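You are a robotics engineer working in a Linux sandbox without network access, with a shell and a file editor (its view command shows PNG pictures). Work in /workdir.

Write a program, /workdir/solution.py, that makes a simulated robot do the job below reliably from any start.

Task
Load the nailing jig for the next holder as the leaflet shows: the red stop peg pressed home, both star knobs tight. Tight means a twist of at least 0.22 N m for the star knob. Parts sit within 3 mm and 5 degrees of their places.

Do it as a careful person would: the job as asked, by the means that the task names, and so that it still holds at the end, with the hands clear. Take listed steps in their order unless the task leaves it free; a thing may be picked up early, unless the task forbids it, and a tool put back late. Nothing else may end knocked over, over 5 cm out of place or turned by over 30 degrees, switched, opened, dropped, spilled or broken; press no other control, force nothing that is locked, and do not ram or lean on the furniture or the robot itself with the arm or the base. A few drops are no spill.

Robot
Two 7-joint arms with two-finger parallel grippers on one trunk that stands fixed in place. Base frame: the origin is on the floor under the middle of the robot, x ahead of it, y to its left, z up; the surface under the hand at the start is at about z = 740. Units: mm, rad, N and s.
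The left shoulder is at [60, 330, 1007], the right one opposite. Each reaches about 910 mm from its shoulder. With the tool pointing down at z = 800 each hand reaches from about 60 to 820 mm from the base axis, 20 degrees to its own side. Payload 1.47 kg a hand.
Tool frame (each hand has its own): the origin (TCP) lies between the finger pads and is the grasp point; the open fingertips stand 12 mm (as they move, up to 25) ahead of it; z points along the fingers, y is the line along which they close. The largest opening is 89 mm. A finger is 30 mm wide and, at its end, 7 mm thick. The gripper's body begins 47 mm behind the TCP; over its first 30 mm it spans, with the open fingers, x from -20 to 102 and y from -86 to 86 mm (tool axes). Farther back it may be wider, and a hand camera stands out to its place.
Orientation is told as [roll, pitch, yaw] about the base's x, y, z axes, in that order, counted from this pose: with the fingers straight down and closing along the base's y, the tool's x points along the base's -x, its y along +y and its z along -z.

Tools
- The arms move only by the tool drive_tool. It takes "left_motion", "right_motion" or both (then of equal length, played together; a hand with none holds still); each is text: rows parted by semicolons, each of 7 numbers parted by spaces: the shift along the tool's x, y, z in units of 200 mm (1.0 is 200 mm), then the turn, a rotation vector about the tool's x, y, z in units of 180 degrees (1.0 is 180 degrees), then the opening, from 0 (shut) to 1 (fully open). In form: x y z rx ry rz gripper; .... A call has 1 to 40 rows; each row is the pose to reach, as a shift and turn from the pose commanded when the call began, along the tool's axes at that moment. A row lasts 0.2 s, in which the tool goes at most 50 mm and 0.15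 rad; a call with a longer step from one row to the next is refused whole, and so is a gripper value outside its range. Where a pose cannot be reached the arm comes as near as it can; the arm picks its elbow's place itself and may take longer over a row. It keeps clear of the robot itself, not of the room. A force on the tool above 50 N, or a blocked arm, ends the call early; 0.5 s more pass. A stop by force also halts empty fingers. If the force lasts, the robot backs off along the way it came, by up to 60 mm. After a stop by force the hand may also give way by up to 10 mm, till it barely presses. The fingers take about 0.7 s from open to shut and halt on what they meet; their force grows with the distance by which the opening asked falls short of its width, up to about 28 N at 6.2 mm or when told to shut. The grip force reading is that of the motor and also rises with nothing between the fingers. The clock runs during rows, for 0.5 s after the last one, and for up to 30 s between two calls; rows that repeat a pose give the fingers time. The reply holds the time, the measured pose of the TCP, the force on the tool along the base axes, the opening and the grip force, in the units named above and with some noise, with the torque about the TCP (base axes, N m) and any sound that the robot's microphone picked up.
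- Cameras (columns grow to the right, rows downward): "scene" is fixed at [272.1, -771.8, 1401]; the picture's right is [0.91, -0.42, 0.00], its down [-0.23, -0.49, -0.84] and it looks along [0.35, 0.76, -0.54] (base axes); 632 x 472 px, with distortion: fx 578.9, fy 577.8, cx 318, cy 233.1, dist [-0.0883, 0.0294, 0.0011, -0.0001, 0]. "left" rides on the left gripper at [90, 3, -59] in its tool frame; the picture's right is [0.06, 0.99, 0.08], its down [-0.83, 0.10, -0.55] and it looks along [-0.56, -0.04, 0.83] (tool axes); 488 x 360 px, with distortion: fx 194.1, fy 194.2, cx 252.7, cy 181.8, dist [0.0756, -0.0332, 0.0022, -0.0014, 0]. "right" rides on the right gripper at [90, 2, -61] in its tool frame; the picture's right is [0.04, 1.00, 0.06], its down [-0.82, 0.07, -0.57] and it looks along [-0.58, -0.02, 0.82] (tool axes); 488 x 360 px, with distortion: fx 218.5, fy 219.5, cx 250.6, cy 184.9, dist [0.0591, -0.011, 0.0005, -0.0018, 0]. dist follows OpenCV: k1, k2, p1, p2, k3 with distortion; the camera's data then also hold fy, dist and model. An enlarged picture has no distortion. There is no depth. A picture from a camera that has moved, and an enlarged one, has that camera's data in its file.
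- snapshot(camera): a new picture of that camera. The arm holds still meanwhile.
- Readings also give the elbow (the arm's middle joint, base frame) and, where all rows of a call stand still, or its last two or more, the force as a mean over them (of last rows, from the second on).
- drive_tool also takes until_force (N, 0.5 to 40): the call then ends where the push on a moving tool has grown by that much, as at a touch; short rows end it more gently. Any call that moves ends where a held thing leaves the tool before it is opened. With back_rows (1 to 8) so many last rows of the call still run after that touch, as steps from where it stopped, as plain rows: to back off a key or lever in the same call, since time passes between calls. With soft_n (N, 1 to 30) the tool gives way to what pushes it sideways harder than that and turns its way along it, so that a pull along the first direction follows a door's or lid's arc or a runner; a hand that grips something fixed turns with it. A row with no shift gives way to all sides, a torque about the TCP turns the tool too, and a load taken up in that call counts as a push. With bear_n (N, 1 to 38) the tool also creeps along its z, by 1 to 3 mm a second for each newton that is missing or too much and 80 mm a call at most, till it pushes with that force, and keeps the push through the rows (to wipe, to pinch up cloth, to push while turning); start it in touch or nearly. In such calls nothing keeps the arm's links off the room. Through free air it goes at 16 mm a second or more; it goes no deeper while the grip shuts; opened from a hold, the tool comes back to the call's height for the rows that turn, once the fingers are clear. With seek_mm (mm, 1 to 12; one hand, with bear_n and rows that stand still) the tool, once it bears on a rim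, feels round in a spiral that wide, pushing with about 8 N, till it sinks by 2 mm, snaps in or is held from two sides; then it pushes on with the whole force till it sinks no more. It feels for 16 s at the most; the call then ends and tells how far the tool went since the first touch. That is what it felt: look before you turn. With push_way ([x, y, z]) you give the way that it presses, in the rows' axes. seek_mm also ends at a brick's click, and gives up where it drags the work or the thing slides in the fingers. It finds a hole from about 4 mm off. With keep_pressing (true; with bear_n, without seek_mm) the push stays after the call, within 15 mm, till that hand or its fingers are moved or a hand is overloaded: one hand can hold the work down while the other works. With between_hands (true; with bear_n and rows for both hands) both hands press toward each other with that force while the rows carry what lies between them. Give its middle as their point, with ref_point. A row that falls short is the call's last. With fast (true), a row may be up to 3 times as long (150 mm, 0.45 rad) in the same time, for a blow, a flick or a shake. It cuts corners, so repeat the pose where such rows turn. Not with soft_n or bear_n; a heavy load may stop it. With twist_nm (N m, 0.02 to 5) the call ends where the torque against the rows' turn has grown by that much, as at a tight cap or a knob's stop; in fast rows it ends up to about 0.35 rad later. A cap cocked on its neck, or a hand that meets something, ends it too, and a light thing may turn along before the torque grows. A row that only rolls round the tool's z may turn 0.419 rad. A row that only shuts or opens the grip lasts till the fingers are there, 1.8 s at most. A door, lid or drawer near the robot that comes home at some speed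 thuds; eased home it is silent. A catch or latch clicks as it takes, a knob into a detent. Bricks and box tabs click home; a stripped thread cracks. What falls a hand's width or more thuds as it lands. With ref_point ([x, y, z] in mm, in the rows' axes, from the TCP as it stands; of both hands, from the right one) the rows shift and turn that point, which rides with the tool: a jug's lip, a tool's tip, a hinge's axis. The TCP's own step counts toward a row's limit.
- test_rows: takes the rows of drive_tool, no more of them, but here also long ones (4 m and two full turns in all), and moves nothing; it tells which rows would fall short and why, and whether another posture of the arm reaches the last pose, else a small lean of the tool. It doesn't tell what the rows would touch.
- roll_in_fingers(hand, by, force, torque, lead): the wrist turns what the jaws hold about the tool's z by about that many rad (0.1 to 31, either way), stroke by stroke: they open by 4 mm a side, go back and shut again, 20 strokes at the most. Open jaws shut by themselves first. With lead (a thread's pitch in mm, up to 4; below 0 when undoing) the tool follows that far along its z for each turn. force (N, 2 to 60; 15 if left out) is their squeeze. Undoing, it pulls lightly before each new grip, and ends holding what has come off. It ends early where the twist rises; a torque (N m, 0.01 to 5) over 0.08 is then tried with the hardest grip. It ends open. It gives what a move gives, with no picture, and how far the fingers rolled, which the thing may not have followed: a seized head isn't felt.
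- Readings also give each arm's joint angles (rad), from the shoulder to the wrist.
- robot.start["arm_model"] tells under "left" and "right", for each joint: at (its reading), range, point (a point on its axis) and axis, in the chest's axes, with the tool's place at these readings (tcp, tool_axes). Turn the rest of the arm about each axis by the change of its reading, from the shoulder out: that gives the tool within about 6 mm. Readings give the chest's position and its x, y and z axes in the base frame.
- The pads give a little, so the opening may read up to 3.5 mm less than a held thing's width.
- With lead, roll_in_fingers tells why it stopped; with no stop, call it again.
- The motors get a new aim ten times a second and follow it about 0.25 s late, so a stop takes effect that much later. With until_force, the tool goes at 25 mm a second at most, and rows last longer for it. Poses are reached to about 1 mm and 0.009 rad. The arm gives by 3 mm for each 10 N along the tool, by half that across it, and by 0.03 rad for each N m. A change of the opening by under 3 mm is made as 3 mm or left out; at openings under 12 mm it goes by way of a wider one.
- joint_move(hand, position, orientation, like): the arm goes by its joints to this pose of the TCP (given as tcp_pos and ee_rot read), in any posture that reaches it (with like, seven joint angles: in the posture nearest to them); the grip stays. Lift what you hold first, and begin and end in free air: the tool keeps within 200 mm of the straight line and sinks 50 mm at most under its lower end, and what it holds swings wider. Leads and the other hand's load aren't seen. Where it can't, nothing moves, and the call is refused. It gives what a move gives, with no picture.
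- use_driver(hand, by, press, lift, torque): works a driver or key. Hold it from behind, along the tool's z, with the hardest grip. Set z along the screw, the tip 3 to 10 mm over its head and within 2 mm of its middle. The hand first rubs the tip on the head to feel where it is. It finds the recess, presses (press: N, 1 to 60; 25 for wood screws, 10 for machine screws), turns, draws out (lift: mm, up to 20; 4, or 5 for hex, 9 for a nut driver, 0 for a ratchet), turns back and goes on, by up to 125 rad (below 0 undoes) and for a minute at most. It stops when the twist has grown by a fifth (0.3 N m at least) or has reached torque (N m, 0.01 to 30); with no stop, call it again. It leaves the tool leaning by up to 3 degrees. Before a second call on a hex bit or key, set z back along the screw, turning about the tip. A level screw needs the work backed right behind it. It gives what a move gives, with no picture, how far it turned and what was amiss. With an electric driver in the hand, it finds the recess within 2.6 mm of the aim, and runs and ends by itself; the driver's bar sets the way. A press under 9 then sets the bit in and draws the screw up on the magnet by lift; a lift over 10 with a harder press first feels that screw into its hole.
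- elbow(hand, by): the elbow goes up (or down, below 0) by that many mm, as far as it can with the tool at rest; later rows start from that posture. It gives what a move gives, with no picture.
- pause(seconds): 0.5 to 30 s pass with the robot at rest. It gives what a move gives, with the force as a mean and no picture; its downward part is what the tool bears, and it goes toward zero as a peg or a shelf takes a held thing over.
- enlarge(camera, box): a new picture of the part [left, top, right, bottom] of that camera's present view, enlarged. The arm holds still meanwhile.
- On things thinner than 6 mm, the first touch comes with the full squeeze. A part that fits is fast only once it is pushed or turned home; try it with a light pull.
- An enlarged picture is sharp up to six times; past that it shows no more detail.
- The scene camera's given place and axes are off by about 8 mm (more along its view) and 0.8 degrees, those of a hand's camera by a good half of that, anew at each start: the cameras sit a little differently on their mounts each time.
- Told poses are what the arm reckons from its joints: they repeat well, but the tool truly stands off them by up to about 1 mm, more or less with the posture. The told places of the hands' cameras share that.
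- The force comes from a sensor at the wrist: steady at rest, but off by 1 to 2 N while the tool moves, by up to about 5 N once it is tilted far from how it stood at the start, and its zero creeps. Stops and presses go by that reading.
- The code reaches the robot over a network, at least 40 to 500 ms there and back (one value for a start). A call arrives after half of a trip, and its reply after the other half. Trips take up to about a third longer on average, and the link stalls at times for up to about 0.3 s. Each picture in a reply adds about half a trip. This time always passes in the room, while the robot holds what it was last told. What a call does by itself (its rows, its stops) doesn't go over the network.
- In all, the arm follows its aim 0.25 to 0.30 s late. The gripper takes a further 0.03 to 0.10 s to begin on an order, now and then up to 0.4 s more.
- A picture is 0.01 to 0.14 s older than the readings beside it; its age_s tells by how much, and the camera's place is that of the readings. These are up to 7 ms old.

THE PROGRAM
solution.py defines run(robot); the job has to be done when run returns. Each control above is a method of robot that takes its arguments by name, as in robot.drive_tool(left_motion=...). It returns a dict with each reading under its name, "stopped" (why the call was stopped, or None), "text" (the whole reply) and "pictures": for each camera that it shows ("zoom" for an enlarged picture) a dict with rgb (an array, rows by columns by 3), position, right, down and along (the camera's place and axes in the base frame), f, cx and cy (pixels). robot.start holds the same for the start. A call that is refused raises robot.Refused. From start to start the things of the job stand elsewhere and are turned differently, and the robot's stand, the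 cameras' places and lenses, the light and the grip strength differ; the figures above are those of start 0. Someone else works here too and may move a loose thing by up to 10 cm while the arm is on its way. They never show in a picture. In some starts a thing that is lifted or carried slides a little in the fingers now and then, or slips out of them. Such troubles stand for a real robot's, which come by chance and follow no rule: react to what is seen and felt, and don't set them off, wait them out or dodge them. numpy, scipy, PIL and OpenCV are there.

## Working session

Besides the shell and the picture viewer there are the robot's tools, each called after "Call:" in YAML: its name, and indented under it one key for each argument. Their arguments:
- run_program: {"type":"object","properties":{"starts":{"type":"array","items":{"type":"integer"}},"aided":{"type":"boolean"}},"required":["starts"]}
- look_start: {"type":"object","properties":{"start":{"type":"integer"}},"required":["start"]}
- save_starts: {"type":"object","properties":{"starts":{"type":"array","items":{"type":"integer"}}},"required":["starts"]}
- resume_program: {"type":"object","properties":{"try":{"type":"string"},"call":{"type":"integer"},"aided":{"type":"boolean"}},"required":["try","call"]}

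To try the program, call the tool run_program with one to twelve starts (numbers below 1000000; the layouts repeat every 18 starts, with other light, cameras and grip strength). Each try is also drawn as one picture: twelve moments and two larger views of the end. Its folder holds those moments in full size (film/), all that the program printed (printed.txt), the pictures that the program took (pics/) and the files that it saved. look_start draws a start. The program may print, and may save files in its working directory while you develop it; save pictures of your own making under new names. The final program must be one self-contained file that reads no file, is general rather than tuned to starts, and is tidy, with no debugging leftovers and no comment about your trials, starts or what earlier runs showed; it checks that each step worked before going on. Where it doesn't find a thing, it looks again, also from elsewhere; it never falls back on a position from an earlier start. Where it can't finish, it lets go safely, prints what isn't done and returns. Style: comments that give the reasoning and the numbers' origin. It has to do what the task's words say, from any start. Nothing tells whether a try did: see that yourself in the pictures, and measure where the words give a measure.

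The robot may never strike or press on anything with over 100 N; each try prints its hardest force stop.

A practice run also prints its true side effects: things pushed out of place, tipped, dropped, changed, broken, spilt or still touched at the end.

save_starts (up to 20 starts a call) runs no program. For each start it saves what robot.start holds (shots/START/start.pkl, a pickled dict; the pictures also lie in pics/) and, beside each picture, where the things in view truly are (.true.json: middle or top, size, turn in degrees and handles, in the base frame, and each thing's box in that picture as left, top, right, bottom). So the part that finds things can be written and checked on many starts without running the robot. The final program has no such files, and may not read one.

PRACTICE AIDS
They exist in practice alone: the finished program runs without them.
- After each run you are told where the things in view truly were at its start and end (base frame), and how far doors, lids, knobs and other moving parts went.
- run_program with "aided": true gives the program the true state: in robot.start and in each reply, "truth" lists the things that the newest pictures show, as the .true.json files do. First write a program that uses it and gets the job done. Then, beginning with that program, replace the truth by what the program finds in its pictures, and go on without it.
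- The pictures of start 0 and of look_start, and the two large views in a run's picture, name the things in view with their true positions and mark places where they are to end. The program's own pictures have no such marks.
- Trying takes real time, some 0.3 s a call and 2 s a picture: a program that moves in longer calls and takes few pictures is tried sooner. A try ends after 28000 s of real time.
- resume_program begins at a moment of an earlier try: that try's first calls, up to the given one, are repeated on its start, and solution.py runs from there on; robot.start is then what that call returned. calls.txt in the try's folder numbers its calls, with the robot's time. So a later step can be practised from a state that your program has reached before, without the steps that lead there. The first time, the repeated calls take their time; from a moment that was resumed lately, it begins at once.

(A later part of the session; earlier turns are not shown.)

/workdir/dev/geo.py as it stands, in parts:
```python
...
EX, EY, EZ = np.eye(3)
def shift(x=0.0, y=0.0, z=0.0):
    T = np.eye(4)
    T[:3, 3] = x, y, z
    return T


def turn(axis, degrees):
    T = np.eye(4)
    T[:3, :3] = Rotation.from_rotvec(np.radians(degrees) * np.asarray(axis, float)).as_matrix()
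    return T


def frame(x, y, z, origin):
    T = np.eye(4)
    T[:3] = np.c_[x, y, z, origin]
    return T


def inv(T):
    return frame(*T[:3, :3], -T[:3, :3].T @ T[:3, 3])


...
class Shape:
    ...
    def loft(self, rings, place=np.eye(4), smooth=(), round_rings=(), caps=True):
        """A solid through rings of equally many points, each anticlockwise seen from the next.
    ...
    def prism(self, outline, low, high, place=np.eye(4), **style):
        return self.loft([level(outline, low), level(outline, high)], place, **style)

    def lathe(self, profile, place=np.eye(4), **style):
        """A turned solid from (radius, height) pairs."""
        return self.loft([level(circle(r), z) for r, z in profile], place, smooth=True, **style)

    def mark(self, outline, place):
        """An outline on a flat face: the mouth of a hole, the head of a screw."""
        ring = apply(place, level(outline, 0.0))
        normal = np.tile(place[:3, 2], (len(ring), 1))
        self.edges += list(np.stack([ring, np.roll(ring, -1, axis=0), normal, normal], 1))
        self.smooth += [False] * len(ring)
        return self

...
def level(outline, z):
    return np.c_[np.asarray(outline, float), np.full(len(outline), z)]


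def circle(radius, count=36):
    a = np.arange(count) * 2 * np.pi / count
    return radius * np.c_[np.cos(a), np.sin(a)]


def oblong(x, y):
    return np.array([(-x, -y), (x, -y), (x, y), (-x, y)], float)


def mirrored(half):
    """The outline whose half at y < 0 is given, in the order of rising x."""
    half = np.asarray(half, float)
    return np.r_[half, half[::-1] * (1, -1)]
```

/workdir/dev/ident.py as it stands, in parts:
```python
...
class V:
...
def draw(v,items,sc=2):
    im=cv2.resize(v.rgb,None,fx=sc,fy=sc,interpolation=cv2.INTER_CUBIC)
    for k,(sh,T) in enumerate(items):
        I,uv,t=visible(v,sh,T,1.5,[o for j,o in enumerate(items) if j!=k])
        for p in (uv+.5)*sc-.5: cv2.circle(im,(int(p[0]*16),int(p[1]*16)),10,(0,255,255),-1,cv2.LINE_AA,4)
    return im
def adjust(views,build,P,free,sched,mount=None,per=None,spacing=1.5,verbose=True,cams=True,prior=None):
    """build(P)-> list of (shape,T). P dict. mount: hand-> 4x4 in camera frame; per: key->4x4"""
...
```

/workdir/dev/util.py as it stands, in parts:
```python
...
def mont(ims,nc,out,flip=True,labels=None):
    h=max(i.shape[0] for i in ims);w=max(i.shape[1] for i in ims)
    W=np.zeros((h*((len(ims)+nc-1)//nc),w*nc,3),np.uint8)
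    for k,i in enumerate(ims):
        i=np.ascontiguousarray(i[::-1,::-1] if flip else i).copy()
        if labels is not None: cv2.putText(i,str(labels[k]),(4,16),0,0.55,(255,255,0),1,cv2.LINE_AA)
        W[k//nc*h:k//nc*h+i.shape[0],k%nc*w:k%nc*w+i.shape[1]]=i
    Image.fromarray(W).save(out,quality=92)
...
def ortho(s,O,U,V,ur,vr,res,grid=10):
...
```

View /workdir/dev/a.png

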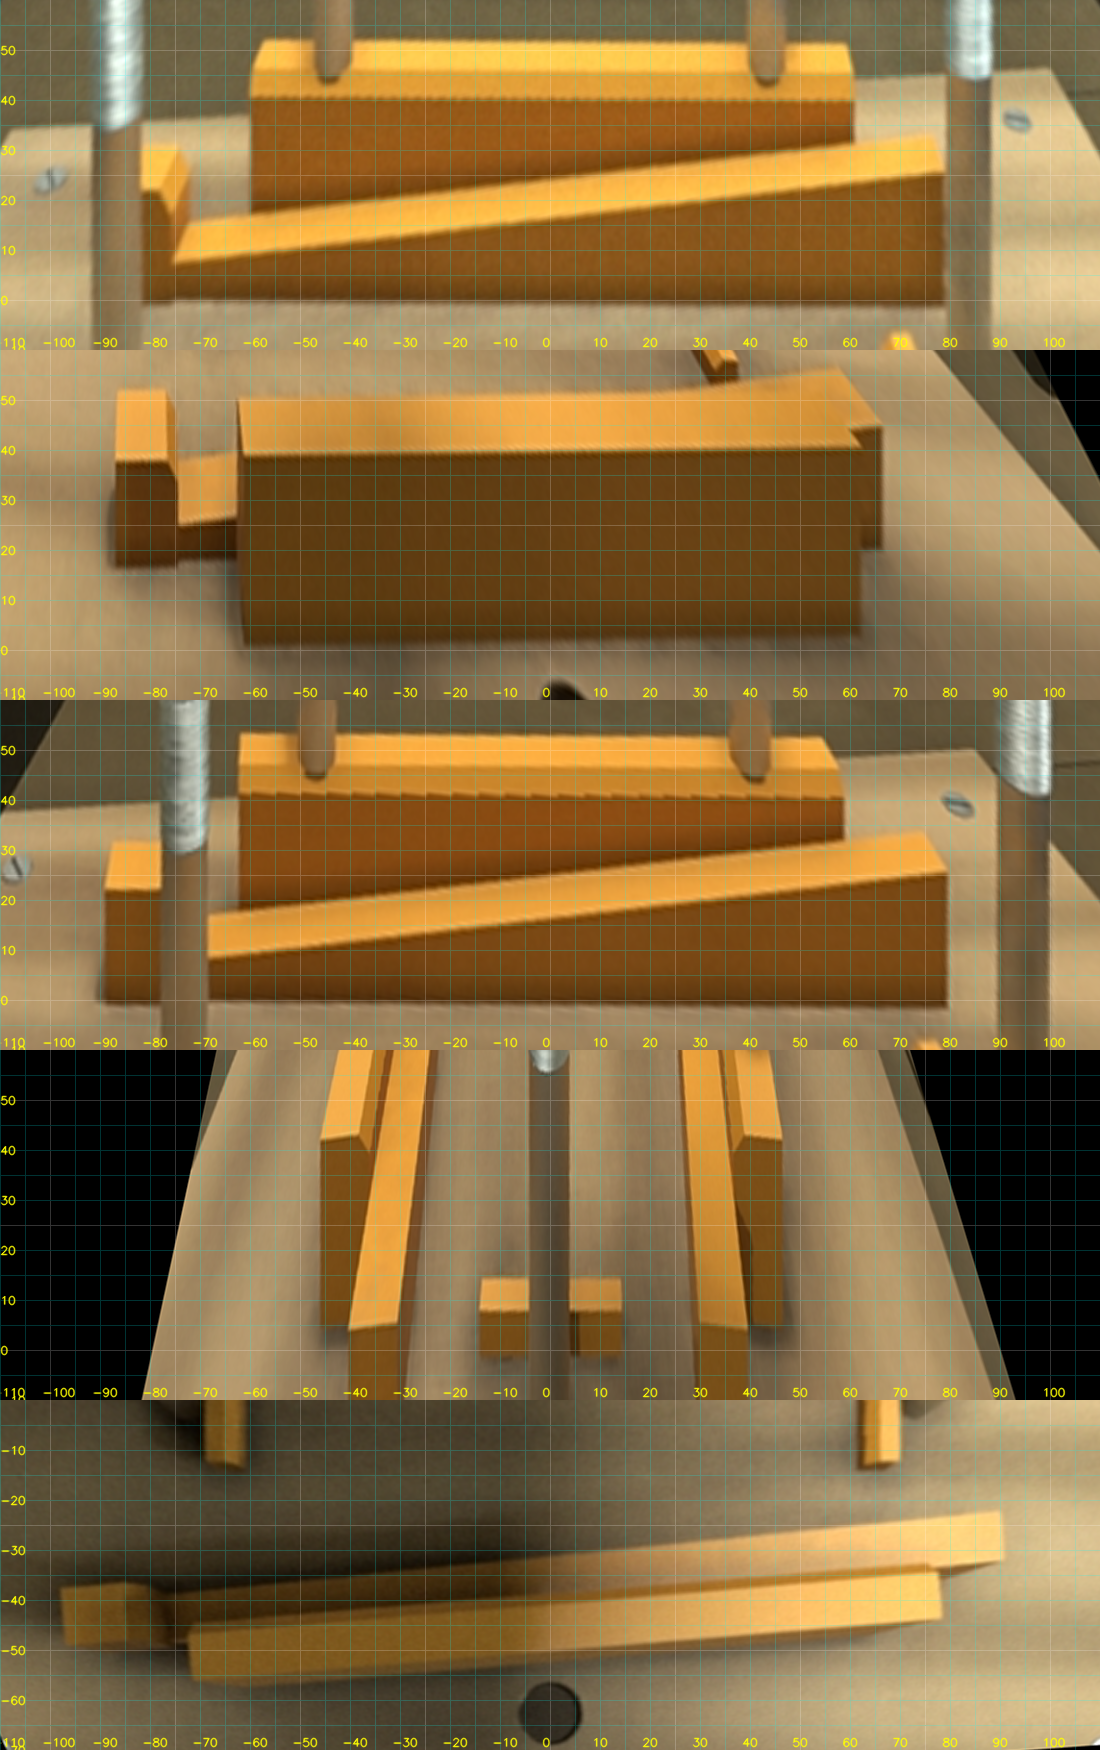

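```bash
cd /workdir/dev; cat > idjig2.py <<'E'
from ident import *
S=pickle.load(open('../runs/004_start0/shots.pkl','rb'))
S3=pickle.load(open('../runs/003_start0/shots.pkl','rb'))
views=[V(s) for s in S+S3 if s['tag']=='jig' and 'dist' not in s]
XZ=frame(EX,EZ,-EY,[0,0,0]); YZ=frame(EY,EZ,EX,[0,0,0])
def jig(P):
    g=type('P',(),P)
    sh=Shape().prism(oblong(g.L,g.W),-g.th,0)
    for a in(-1,1):
        for b in(-1,1): sh.mark(circle(g.sr),shift(a*g.sx,b*g.sy,0.3))
    sh.mark(circle(g.hr),shift(g.hx,g.hy,0))
    for s in(-1,1):
        F=shift(0,s*g.y0,0)@turn(EZ,-s*g.al)
        def rng(a,b): return sorted([-s*a,-s*b])
        sh.prism([(g.r0,0),(g.r1,0),(g.r1,g.rz1),(g.r0,g.rz0)],*rng(0,g.rw),F@XZ)
        sh.prism([(g.b0,0),(g.b1,0),(g.b1,g.bz-g.bcz),(g.b1-g.bcx,g.bz),(g.b0,g.bz)],*rng(g.bw0,g.bw1),F@XZ)
        o=np.array([(g.f0,0),(g.f1,0),(g.f1,g.fz),(g.f0+g.fcx,g.fz),(g.f0,g.fz-g.fcz)])*(s,1)
        sh.prism(o[::s],g.fu0,g.fu1,F@YZ)
        o=np.array([(g.e0,0),(g.e1,0),(g.e1,g.ez),(g.e0+g.ecx,g.ez),(g.e0,g.ez-g.ecz)])*(s,1)
        sh.prism(o[::s],-g.ew,g.ew,XZ)
        sh.lathe([(g.tr,0),(g.tr,g.tz-g.tcz),(g.tr2,g.tz)],shift(g.tx1 if s>0 else -g.tx0,0,0))
        F=shift(0,g.y0,0)@turn(EZ,-g.al)
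        sh.lathe([(g.pr,g.fz-3),(g.pr,g.pz-g.pcz),(g.pr2,g.pz)],F@shift(g.pu1 if s>0 else -g.pu0,g.pw,0),round_rings=(0,1))
    return [(sh,shift(P['x'],P['y'],P['z'])@turn(EZ,P['yaw']))]
P,mount,per=pickle.load(open('jig0.pkl','rb'))
Q=dict(y0=34.5,al=4.9,r0=-76.,r1=79.,rz0=7.,rz1=26.,rw=9.,b0=-88.,b1=-76.,bz=22.,bcz=4.,bcx=3.,bw0=-1.,bw1=10.,f0=8.3,f1=18.,fz=38.5,fcx=2.5,fcz=4.,fu0=-61.,fu1=61.,
 e0=61.5,e1=67.5,ez=8.,ecx=2.,ecz=3.,ew=14.5,tr=4.,tz=95.7,tcz=1.2,tr2=3.,tx0=72.,tx1=72.,pr=4.,pz=88.,pcz=7.,pr2=1.8,pu0=46.,pu1=45.,pw=12.)
P.update(Q)
if __name__=='__main__':
    P,mount,per=adjust(views,jig,P,[],[8,5,3],mount,per,verbose=False)
    P,mount,per=adjust(views,jig,P,list(P),[2.5,2,1.5,1,1,.7,.7],mount,per,prior=dict(z=10),spacing=2.)
    pickle.dump((P,mount,per),open('jig1.pkl','wb'))
    mont([draw(views[i],jig(P),2) for i in (1,2,8,11,22,29)],2,'b.png')
E
time python3 idjig2.py
```

```text
R 2.5 n 49156 inl 0.91 rms 0.132
R 2 n 51642 inl 0.92 rms 0.121
R 1.5 n 51551 inl 0.91 rms 0.120
R 1 n 51575 inl 0.91 rms 0.119
R 1 n 51618 inl 0.91 rms 0.119
R 0.7 n 51619 inl 0.91 rms 0.119
R 0.7 n 51584 inl 0.91 rms 0.119
x=652.25(0.15), y=-4.86(0.16), z=758.12(1.76), yaw=-91.55(0.12), L=125.81(0.27), W=85.63(0.19), th=18.52(0.12), sr=3.12(0.04), sx=110.91(0.25), sy=70.68(0.16), hr=6.07(0.04), hx=0.10(0.06), hy=-62.74(0.15), y0=33.73(0.07), al=4.71(0.01), r0=-75.68(0.17), r1=78.27(0.17), rz0=7.82(0.05), rz1=27.18(0.07), rw=8.75(0.02), b0=-89.12(0.19), b1=-75.62(0.17), bz=23.16(0.07), bcz=5.16(0.12), bcx=2.35(0.05), bw0=-0.76(0.02), bw1=9.42(0.03), f0=8.63(0.02), f1=18.56(0.04), fz=38.30(0.09), fcx=2.21(0.02), fcz=4.12(0.03), fu0=-62.89(0.14), fu1=62.17(0.14), e0=61.11(0.13), e1=66.69(0.14), ez=9.05(0.05), ecx=1.87(0.03), ecz=3.21(0.06), ew=14.16(0.04), tr=3.81(0.01),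 tz=96.20(0.22), tcz=1.94(0.09), tr2=3.03(0.03), tx0=72.59(0.16), tx1=72.61(0.16), pr=3.98(0.02), pz=88.93(0.21), pcz=5.22(0.18), pr2=1.50(0.04), pu0=46.55(0.11), pu1=44.47(0.10), pw=12.91(0.03)
left [ 2.34 -4.9  -1.14] [-0.11 -0.47  0.33] sd [0.33 0.99 1.48]
right [ 2.08  4.47 -2.65] [ 0.16  0.03 -0.08] sd [0.44 1.04 1.49]
per view 0.86 0.96 0.97 0.87 0.98 0.94 0.82 0.96 0.92 0.84 0.98 0.92 0.95 0.99 0.98 0.88 0.98 0.96 0.90 0.99 0.96 0.89 0.95 0.95 0.87 0.95 0.95 0.90 0.97 0.97 0.86 0.98 0.95 0.85 0.98 0.98 0.82 0.96 0.87 0.79 0.95 0.89 0.81 0.96 0.97
real	0m10.363s
user	0m17.079s
sys	0m0.803s
```

View /workdir/dev/b.png

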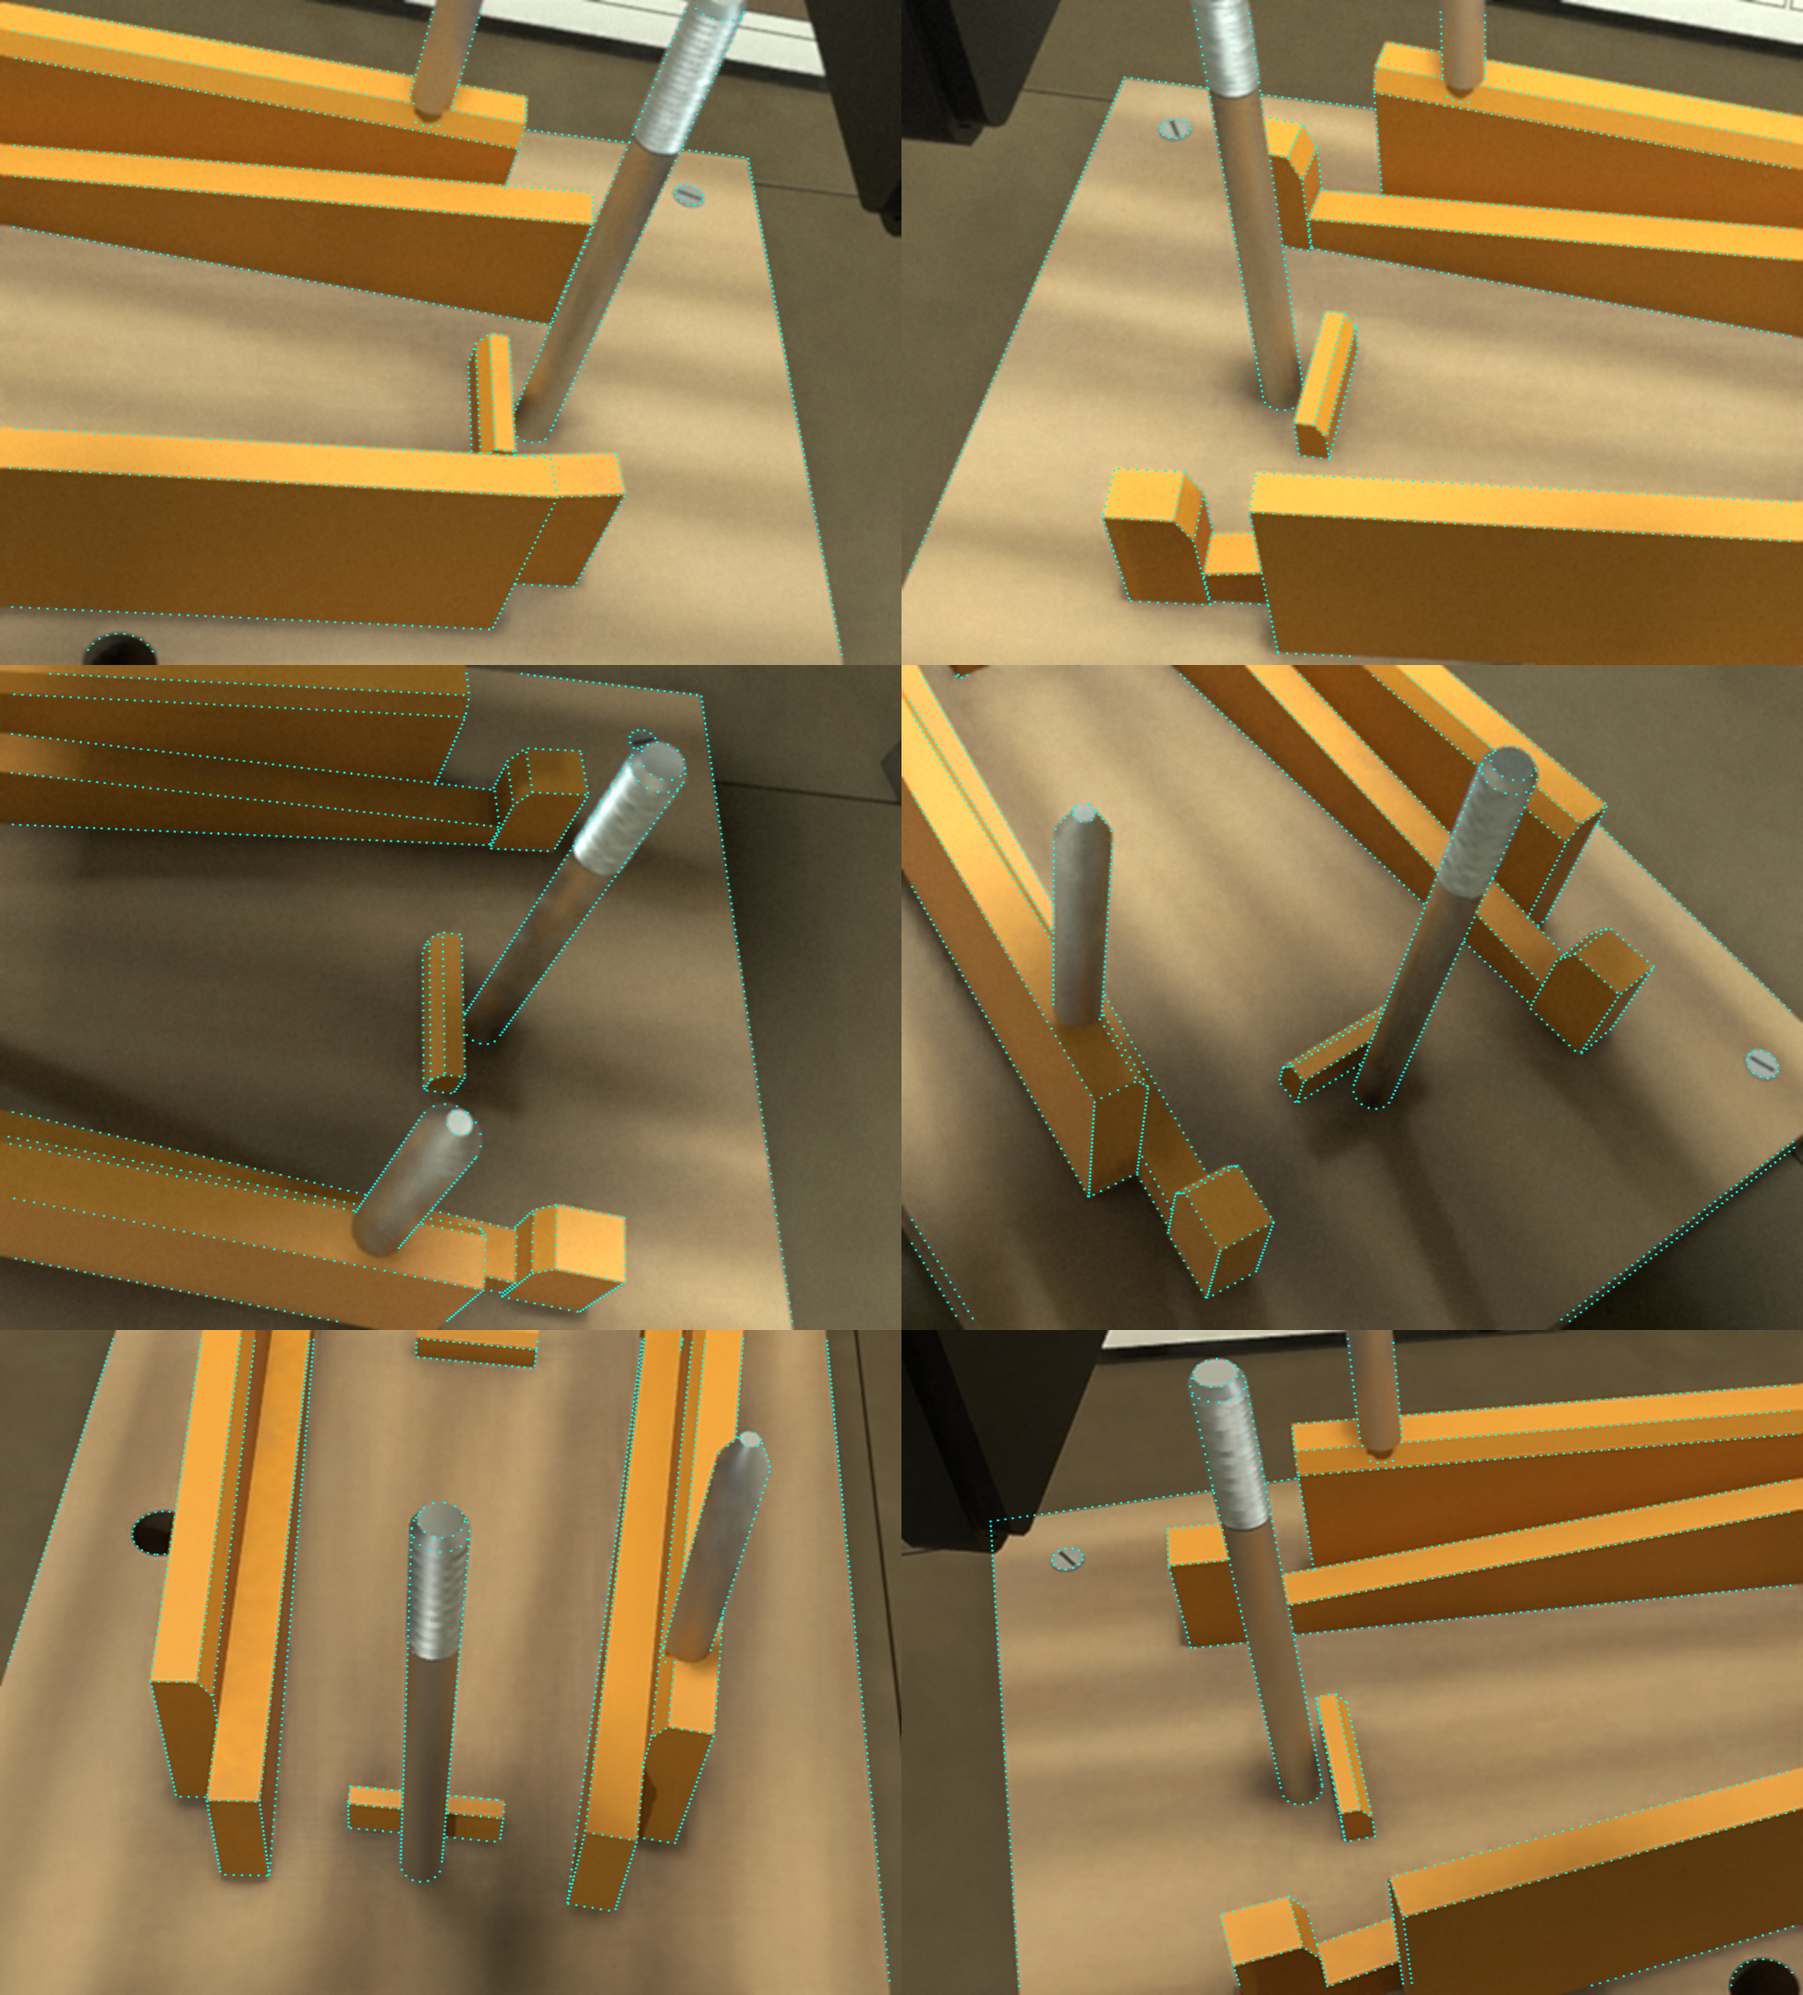

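```bash
cd /workdir/dev; cat > t.py <<'E'
from ident import *
from util import ortho
S=pickle.load(open('../runs/004_start0/shots.pkl','rb'))
P,mount,per=pickle.load(open('jig1.pkl','rb'))
def dd(i,T):
    v=V(S[i]); v.T=inv(T)@v.T0@mount[v.hand]; d=dict(S[i]); d['position']=v.T[:3,3]; d['right'],d['down'],d['along']=v.T[:3,:3].T; return d
def at(x,y,z,a): return shift(x,y,z)@turn(EZ,a)
ims=[ortho(dd(24,at(661,287,740,-78)),[0,3.8,0],[1,0,0],[0,0,1],(-90,90),(0,115),0.2,5),
ortho(dd(11,at(661,287,740,-78)),[0,-3.8,0],[1,0,0],[0,0,1],(-90,90),(0,115),0.2,5),
ortho(dd(11,at(572,270,740,-78)),[0,-3.8,0],[1,0,0],[0,0,1],(-90,90),(0,115),0.2,5),
ortho(dd(15,at(616,278,740,-78)),[0,0,24],[1,0,0],[0,1,0],(-100,80),(-70,45),0.2,5),
ortho(dd(54,at(689,-293,740,-99)),[0,0,6],[1,0,0],[0,1,0],(-90,90),(-57,57),0.2,5),
ortho(dd(62,at(560,-251,740,-83)),[0,0,42],[1,0,0],[0,1,0],(-90,90),(-57,57),0.2,5),
ortho(dd(56,at(467,-121,740,-114)),[0,0,17],[1,0,0],[0,1,0],(-36,36),(-23,23),0.08,2),
ortho(dd(8,at(476,114,740,-90)),[0,0,0],[1,0,0],[0,0,1],(-90,90),(0,115),0.2,5),
]
mont(ims,2,'a.png',flip=False)
E
python3 t.py
```

```text
(no output)
```

View /workdir/dev/a.png

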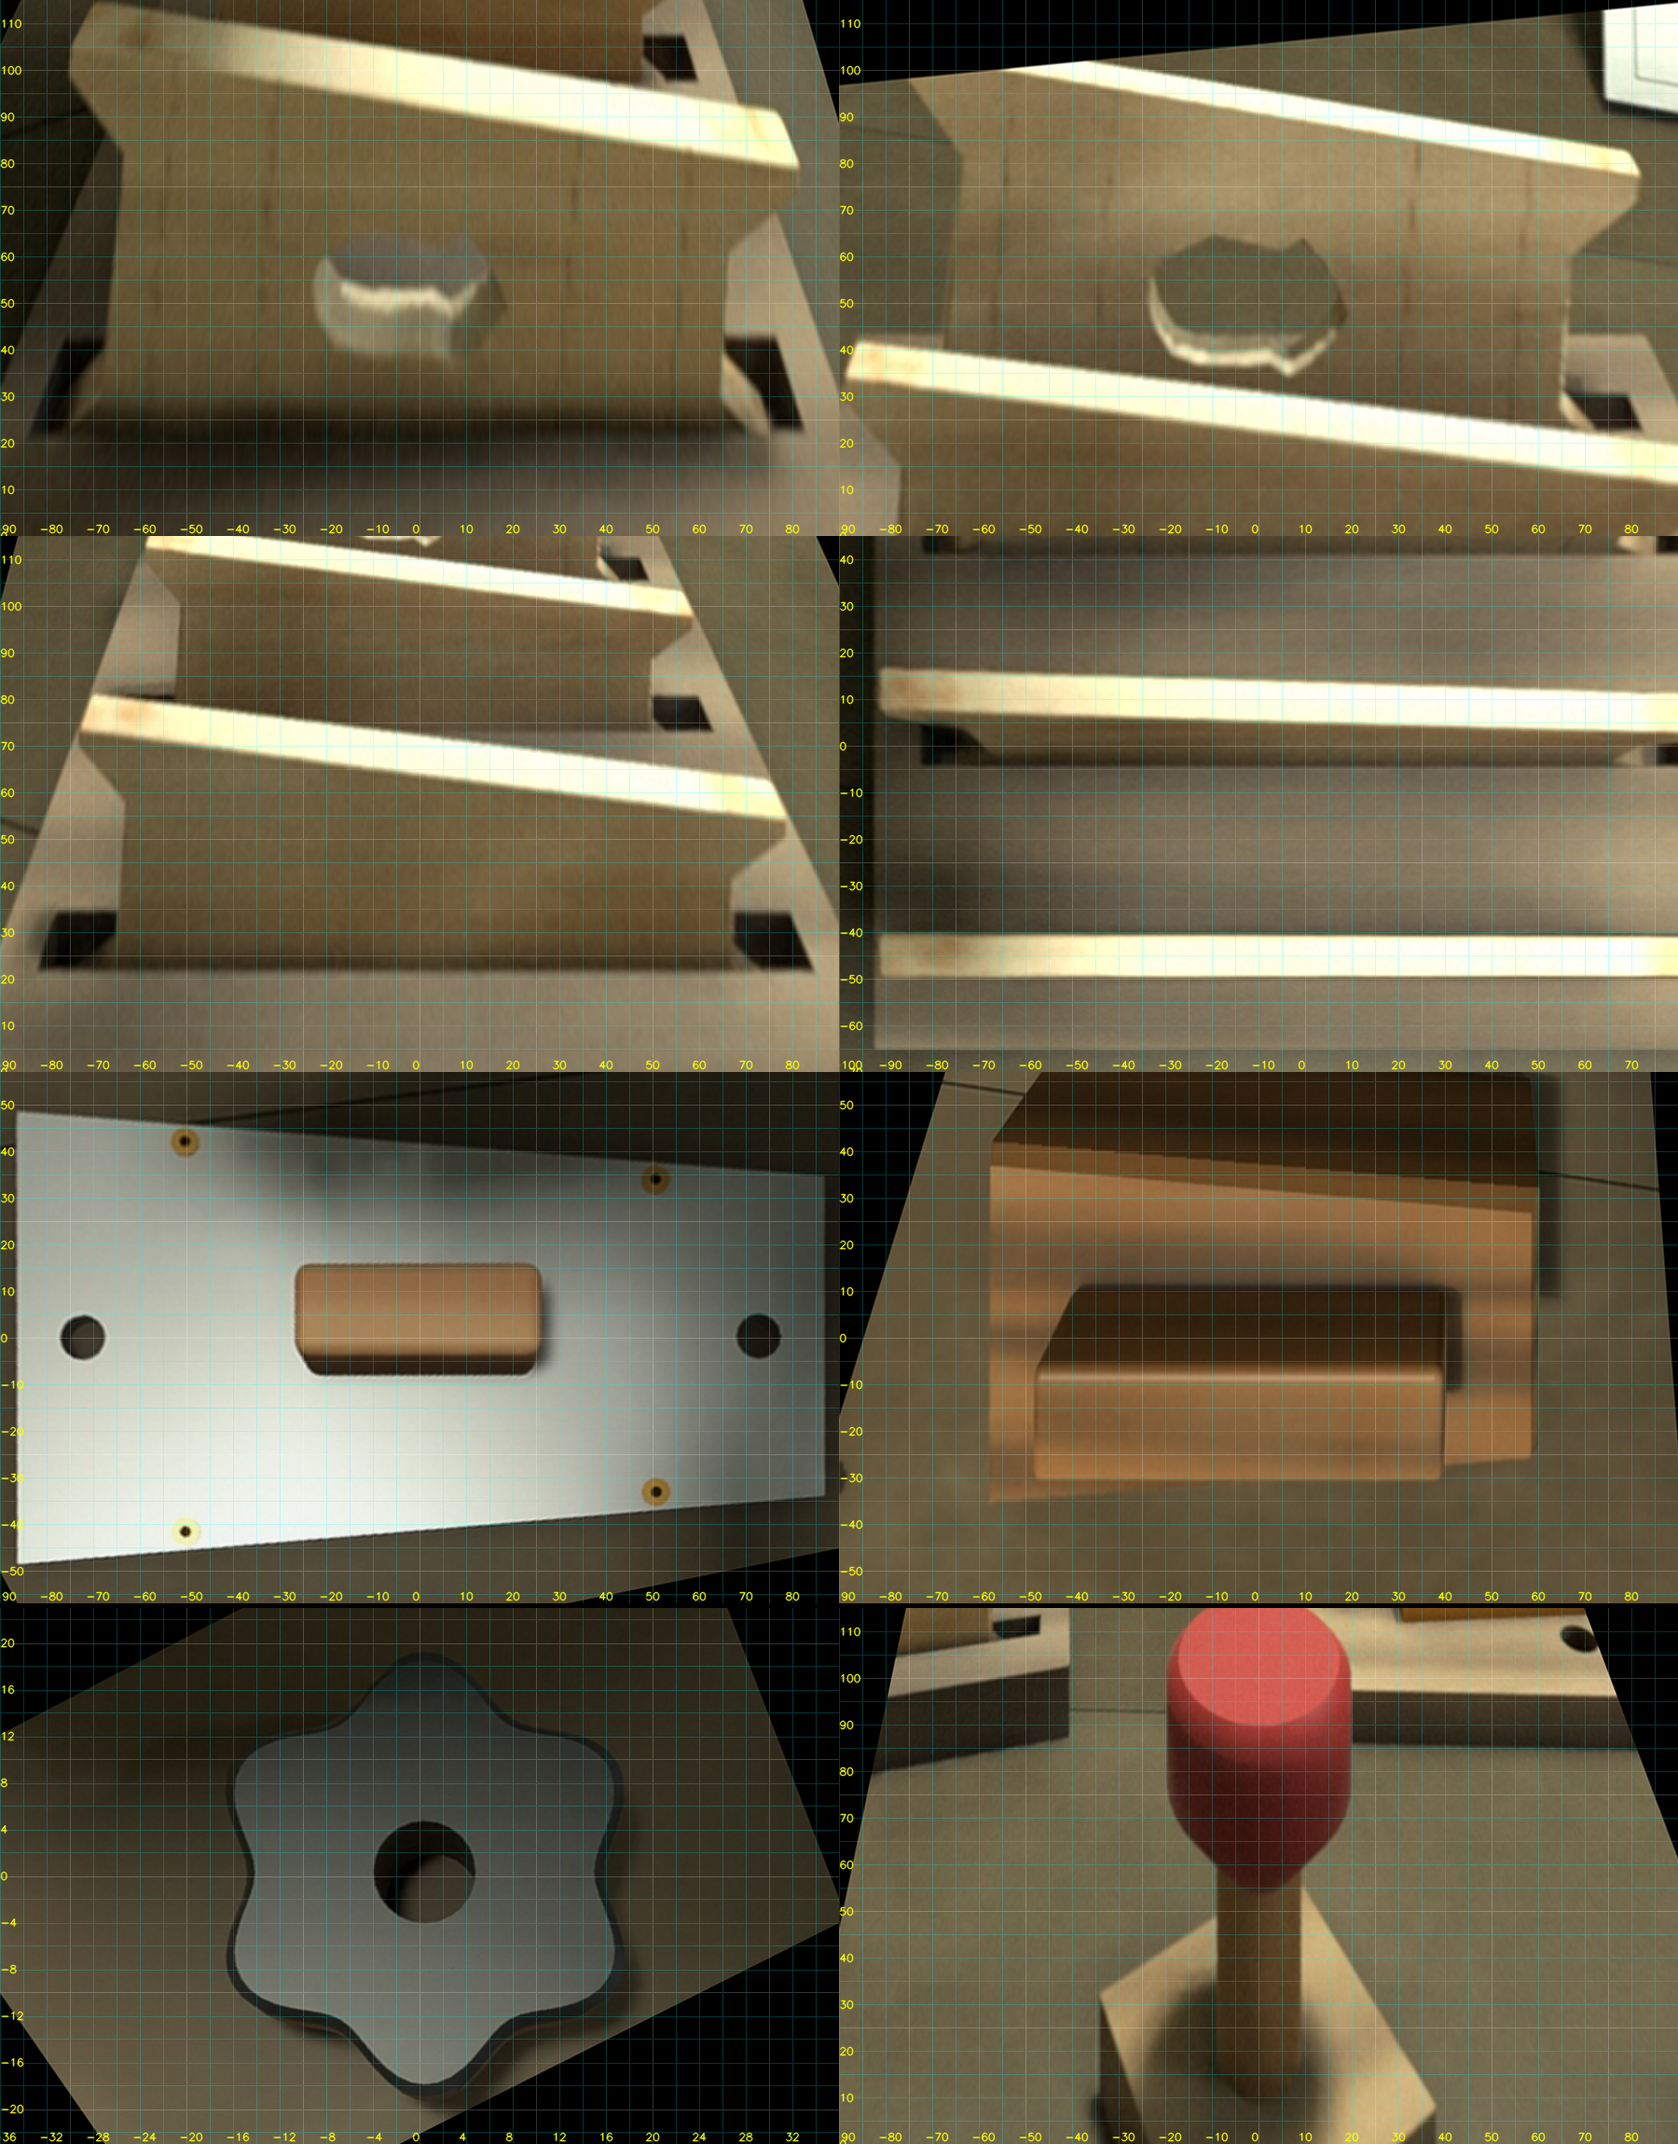

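```bash
cd /workdir/dev; cat > idparts.py <<'E'
from ident import *
import sys
S=pickle.load(open('../runs/004_start0/shots.pkl','rb'))
PJ,mount,per=pickle.load(open('jig1.pkl','rb'))
XZ=frame(EX,EZ,-EY,[0,0,0]); YZ=frame(EY,EZ,EX,[0,0,0])
def at(x,y,z,a): return shift(x,y,z)@turn(EZ,a)
def taper(L,W,al): t=np.tan(np.radians(al))*L; return mirrored([(-L,-W-t),(L,-W+t)])
def handle(sh,x,y,z0,z1,r):
    def ring(i,z):
        pts=[]
        for k,(a,b) in enumerate([(1,-1),(1,1),(-1,1),(-1,-1)]):
            for t in np.radians(90*k-90+np.array([0,30,60,90])):
                pts.append((a*(x-r)+(r-i)*np.cos(t),b*(y-r)+(r-i)*np.sin(t),z))
        return pts
    sh.loft([ring(0,z0),ring(0,z1-r),ring(r*.134,z1-r*.5),ring(r*.5,z1-r*.134),ring(r*.95,z1)],smooth=range(16),round_rings=(1,2,4))
def core(g):
    sh=Shape().loft([level(taper(g.cL-g.cb,g.cW-g.cb,g.cal),0),level(taper(g.cL,g.cW,g.cal),g.cbz),level(taper(g.cL,g.cW,g.cal),g.cH-g.ccz),level(taper(g.cL-g.ccx,g.cW-g.ccx,g.cal),g.cH)])
    handle(sh,g.chx,g.chy,g.cH,g.chz,g.chr); return sh
def guide(g):
    sh=Shape().prism(taper(g.gL,g.gW,g.gal),0,g.gH); handle(sh,g.ghx,g.ghy,g.gH,g.ghz,g.ghr)
    for s in(-1,1):
        sh.mark(circle(g.gr),shift(s*g.gx,0,g.gH))
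        for t in(-1,1):
            sh.mark(circle(g.gbr),shift(s*g.gbx,t*(g.gby-s*g.gbd),g.gH+g.gbz));sh.mark(circle(g.gbr2),shift(s*g.gbx,t*(g.gby-s*g.gbd),g.gH+g.gbz))
    return sh
def knob(g):
    a=np.arange(72)*np.pi/36
    def ring(i,z): r=g.kr+g.ka*np.cos(6*a)+g.kb*np.cos(12*a)-i; return np.c_[r*np.cos(a),r*np.sin(a),np.full(72,z)]
    sh=Shape().loft([ring(0,g.kz0),ring(0,g.kH-g.kcz),ring(g.kcx,g.kH)],smooth=True); sh.mark(circle(g.kh),shift(0,0,g.kH))
    sh.lathe([(g.khub,0),(g.khub,g.kz0)]); return sh
def peg(g):
    return Shape().lathe([(g.ps,22),(g.ps,g.pz0),(g.pn,g.pz0),(g.pR,g.pz1),(g.pR,g.pz2),(g.pR2,g.pH)],round_rings=(0,3,4))
def run(build,P,tags,sched,out,pick,fixed=()):
    views=[V(s) for i,s in enumerate(S) if s['tag'] in tags and i not in (53,55,64,68)]
    m=dict(mount);pe=dict(per)
    f=lambda P:build(type('P',(),P))
    P,m,pe=adjust(views,f,P,[k for k in P if k[0] in 'XYA'],[3,2],m,pe,cams=False,verbose=False)
    P,m,pe=adjust(views,f,P,[k for k in P if k not in fixed],sched,m,pe,spacing=1.)
    mont([draw(views[i],f(P),2) for i in pick],2,out)
    return P
if __name__=='__main__':
    P=dict(X1=560.,Y1=-251.,A1=-83.,X2=689.,Y2=-293.,A2=-99.,X3=467.,Y3=-121.,A3=-84.,cL=60.5,cW=33.5,cal=4.7,cb=2.,cbz=3.,cH=41.,ccz=3.,ccx=2.,chx=41.,chy=11.,chz=59.,chr=2.,
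     gL=87.,gW=41.5,gal=4.7,gH=6.,ghx=25.,ghy=9.,ghz=28.,ghr=3.,gr=4.8,gx=72.6,gbr=3.,gbr2=1.2,gbx=50.5,gby=37.6,gbd=4.2,gbz=.3,
     kr=16.6,ka=1.7,kb=0.,kz0=7.,kH=17.,kcz=1.,kcx=1.,kh=4.3,khub=9.)
    P=run(lambda g:[(core(g),at(g.X1,g.Y1,740,g.A1)),(guide(g),at(g.X2,g.Y2,740,g.A2)),(knob(g),at(g.X3,g.Y3,740,g.A3))],P,['core','guide','knob'],[2,1.5,1,1,.7],'a.png',[1,2,3,6,7,9])
    P=dict(X=476.,Y=114.,A=-60.,ps=9.,pz0=62.,pn=10.,pR=19.5,pz1=78.,pz2=103.,pR2=17.,pH=106.,bw=26.,bh=22.)
    P=run(lambda g:[(peg(g),at(g.X,g.Y,740,0)),(Shape().prism(oblong(g.bw,g.bw),0,g.bh),at(g.X,g.Y,740,g.A))],P,['peg'],[3,2,1.5,1,1,.7],'b.png',[0,1,2])
E
time python3 idparts.py
```

```text
R 2 n 13940 inl 0.85 rms 0.145
R 1.5 n 13857 inl 0.84 rms 0.126
R 1 n 14610 inl 0.80 rms 0.122
R 1 n 14580 inl 0.81 rms 0.123
R 0.7 n 14548 inl 0.81 rms 0.120
X1=559.57(0.27), Y1=-250.80(0.27), A1=-83.27(0.13), X2=689.03(0.29), Y2=-293.14(0.29), A2=-99.00(0.13), X3=467.10(0.50), Y3=-121.30(0.51), A3=-84.00(0.23), cL=60.52(0.14), cW=33.43(0.08), cal=4.79(0.02), cb=1.57(0.09), cbz=2.31(0.12), cH=40.33(0.11), ccz=4.10(0.05), ccx=1.99(0.02), chx=40.42(0.10), chy=10.80(0.05), chz=59.02(0.15), chr=2.36(0.10), gL=86.75(0.19), gW=41.50(0.09), gal=4.71(0.02), gH=5.97(0.05), ghx=23.08(0.08), ghy=8.35(0.04), ghz=27.07(0.09), ghr=-0.40(0.06), gr=4.62(0.04), gx=72.63(0.17), gbr=2.93(0.03), gbr2=0.93(0.07), gbx=50.43(0.12), gby=37.59(0.10), gbd=4.15(0.05), gbz=0.21(0.07), kr=16.40(0.08), ka=1.83(0.04), kb=-0.00(0.04), kz0=5.63(0.27), kH=17.11(0.14), kcz=0.05(0.17), kcx=-0.01(0.07), kh=4.36(0.06), khub=9.00(3.00)
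left [-0. -0. -0.] [0. 0. 0.] sd [5. 5. 5.]
right [ 2.26  4.37 -2.85] [ 0.15 -0.04  0.02] sd [0.42 0.25 0.64]
per view - 0.86 0.81 0.91 0.77 0.97 0.87 0.80 0.94 0.95 0.62 0.72 0.81
R 3 n 2078 inl 0.92 rms 0.131
R 2 n 2162 inl 0.95 rms 0.118
R 1.5 n 2151 inl 0.96 rms 0.117
R 1 n 2151 inl 0.96 rms 0.116
R 1 n 2149 inl 0.96 rms 0.117
R 0.7 n 2148 inl 0.96 rms 0.118
X=475.76(0.45), Y=113.69(0.44), A=-59.59(0.24), ps=9.06(0.05), pz0=64.71(0.32), pn=9.05(0.17), pR=19.72(0.09), pz1=80.75(0.36), pz2=102.91(0.44), pR2=17.30(0.08), pH=106.08(0.42), bw=26.25(0.10), bh=21.64(0.12)
left [ 2.09 -5.26 -1.63] [-0.18 -0.49  0.34] sd [0.78 0.5  1.16]
per view 0.97 0.95 0.95
real	0m4.638s
user	0m6.464s
sys	0m0.112s
```

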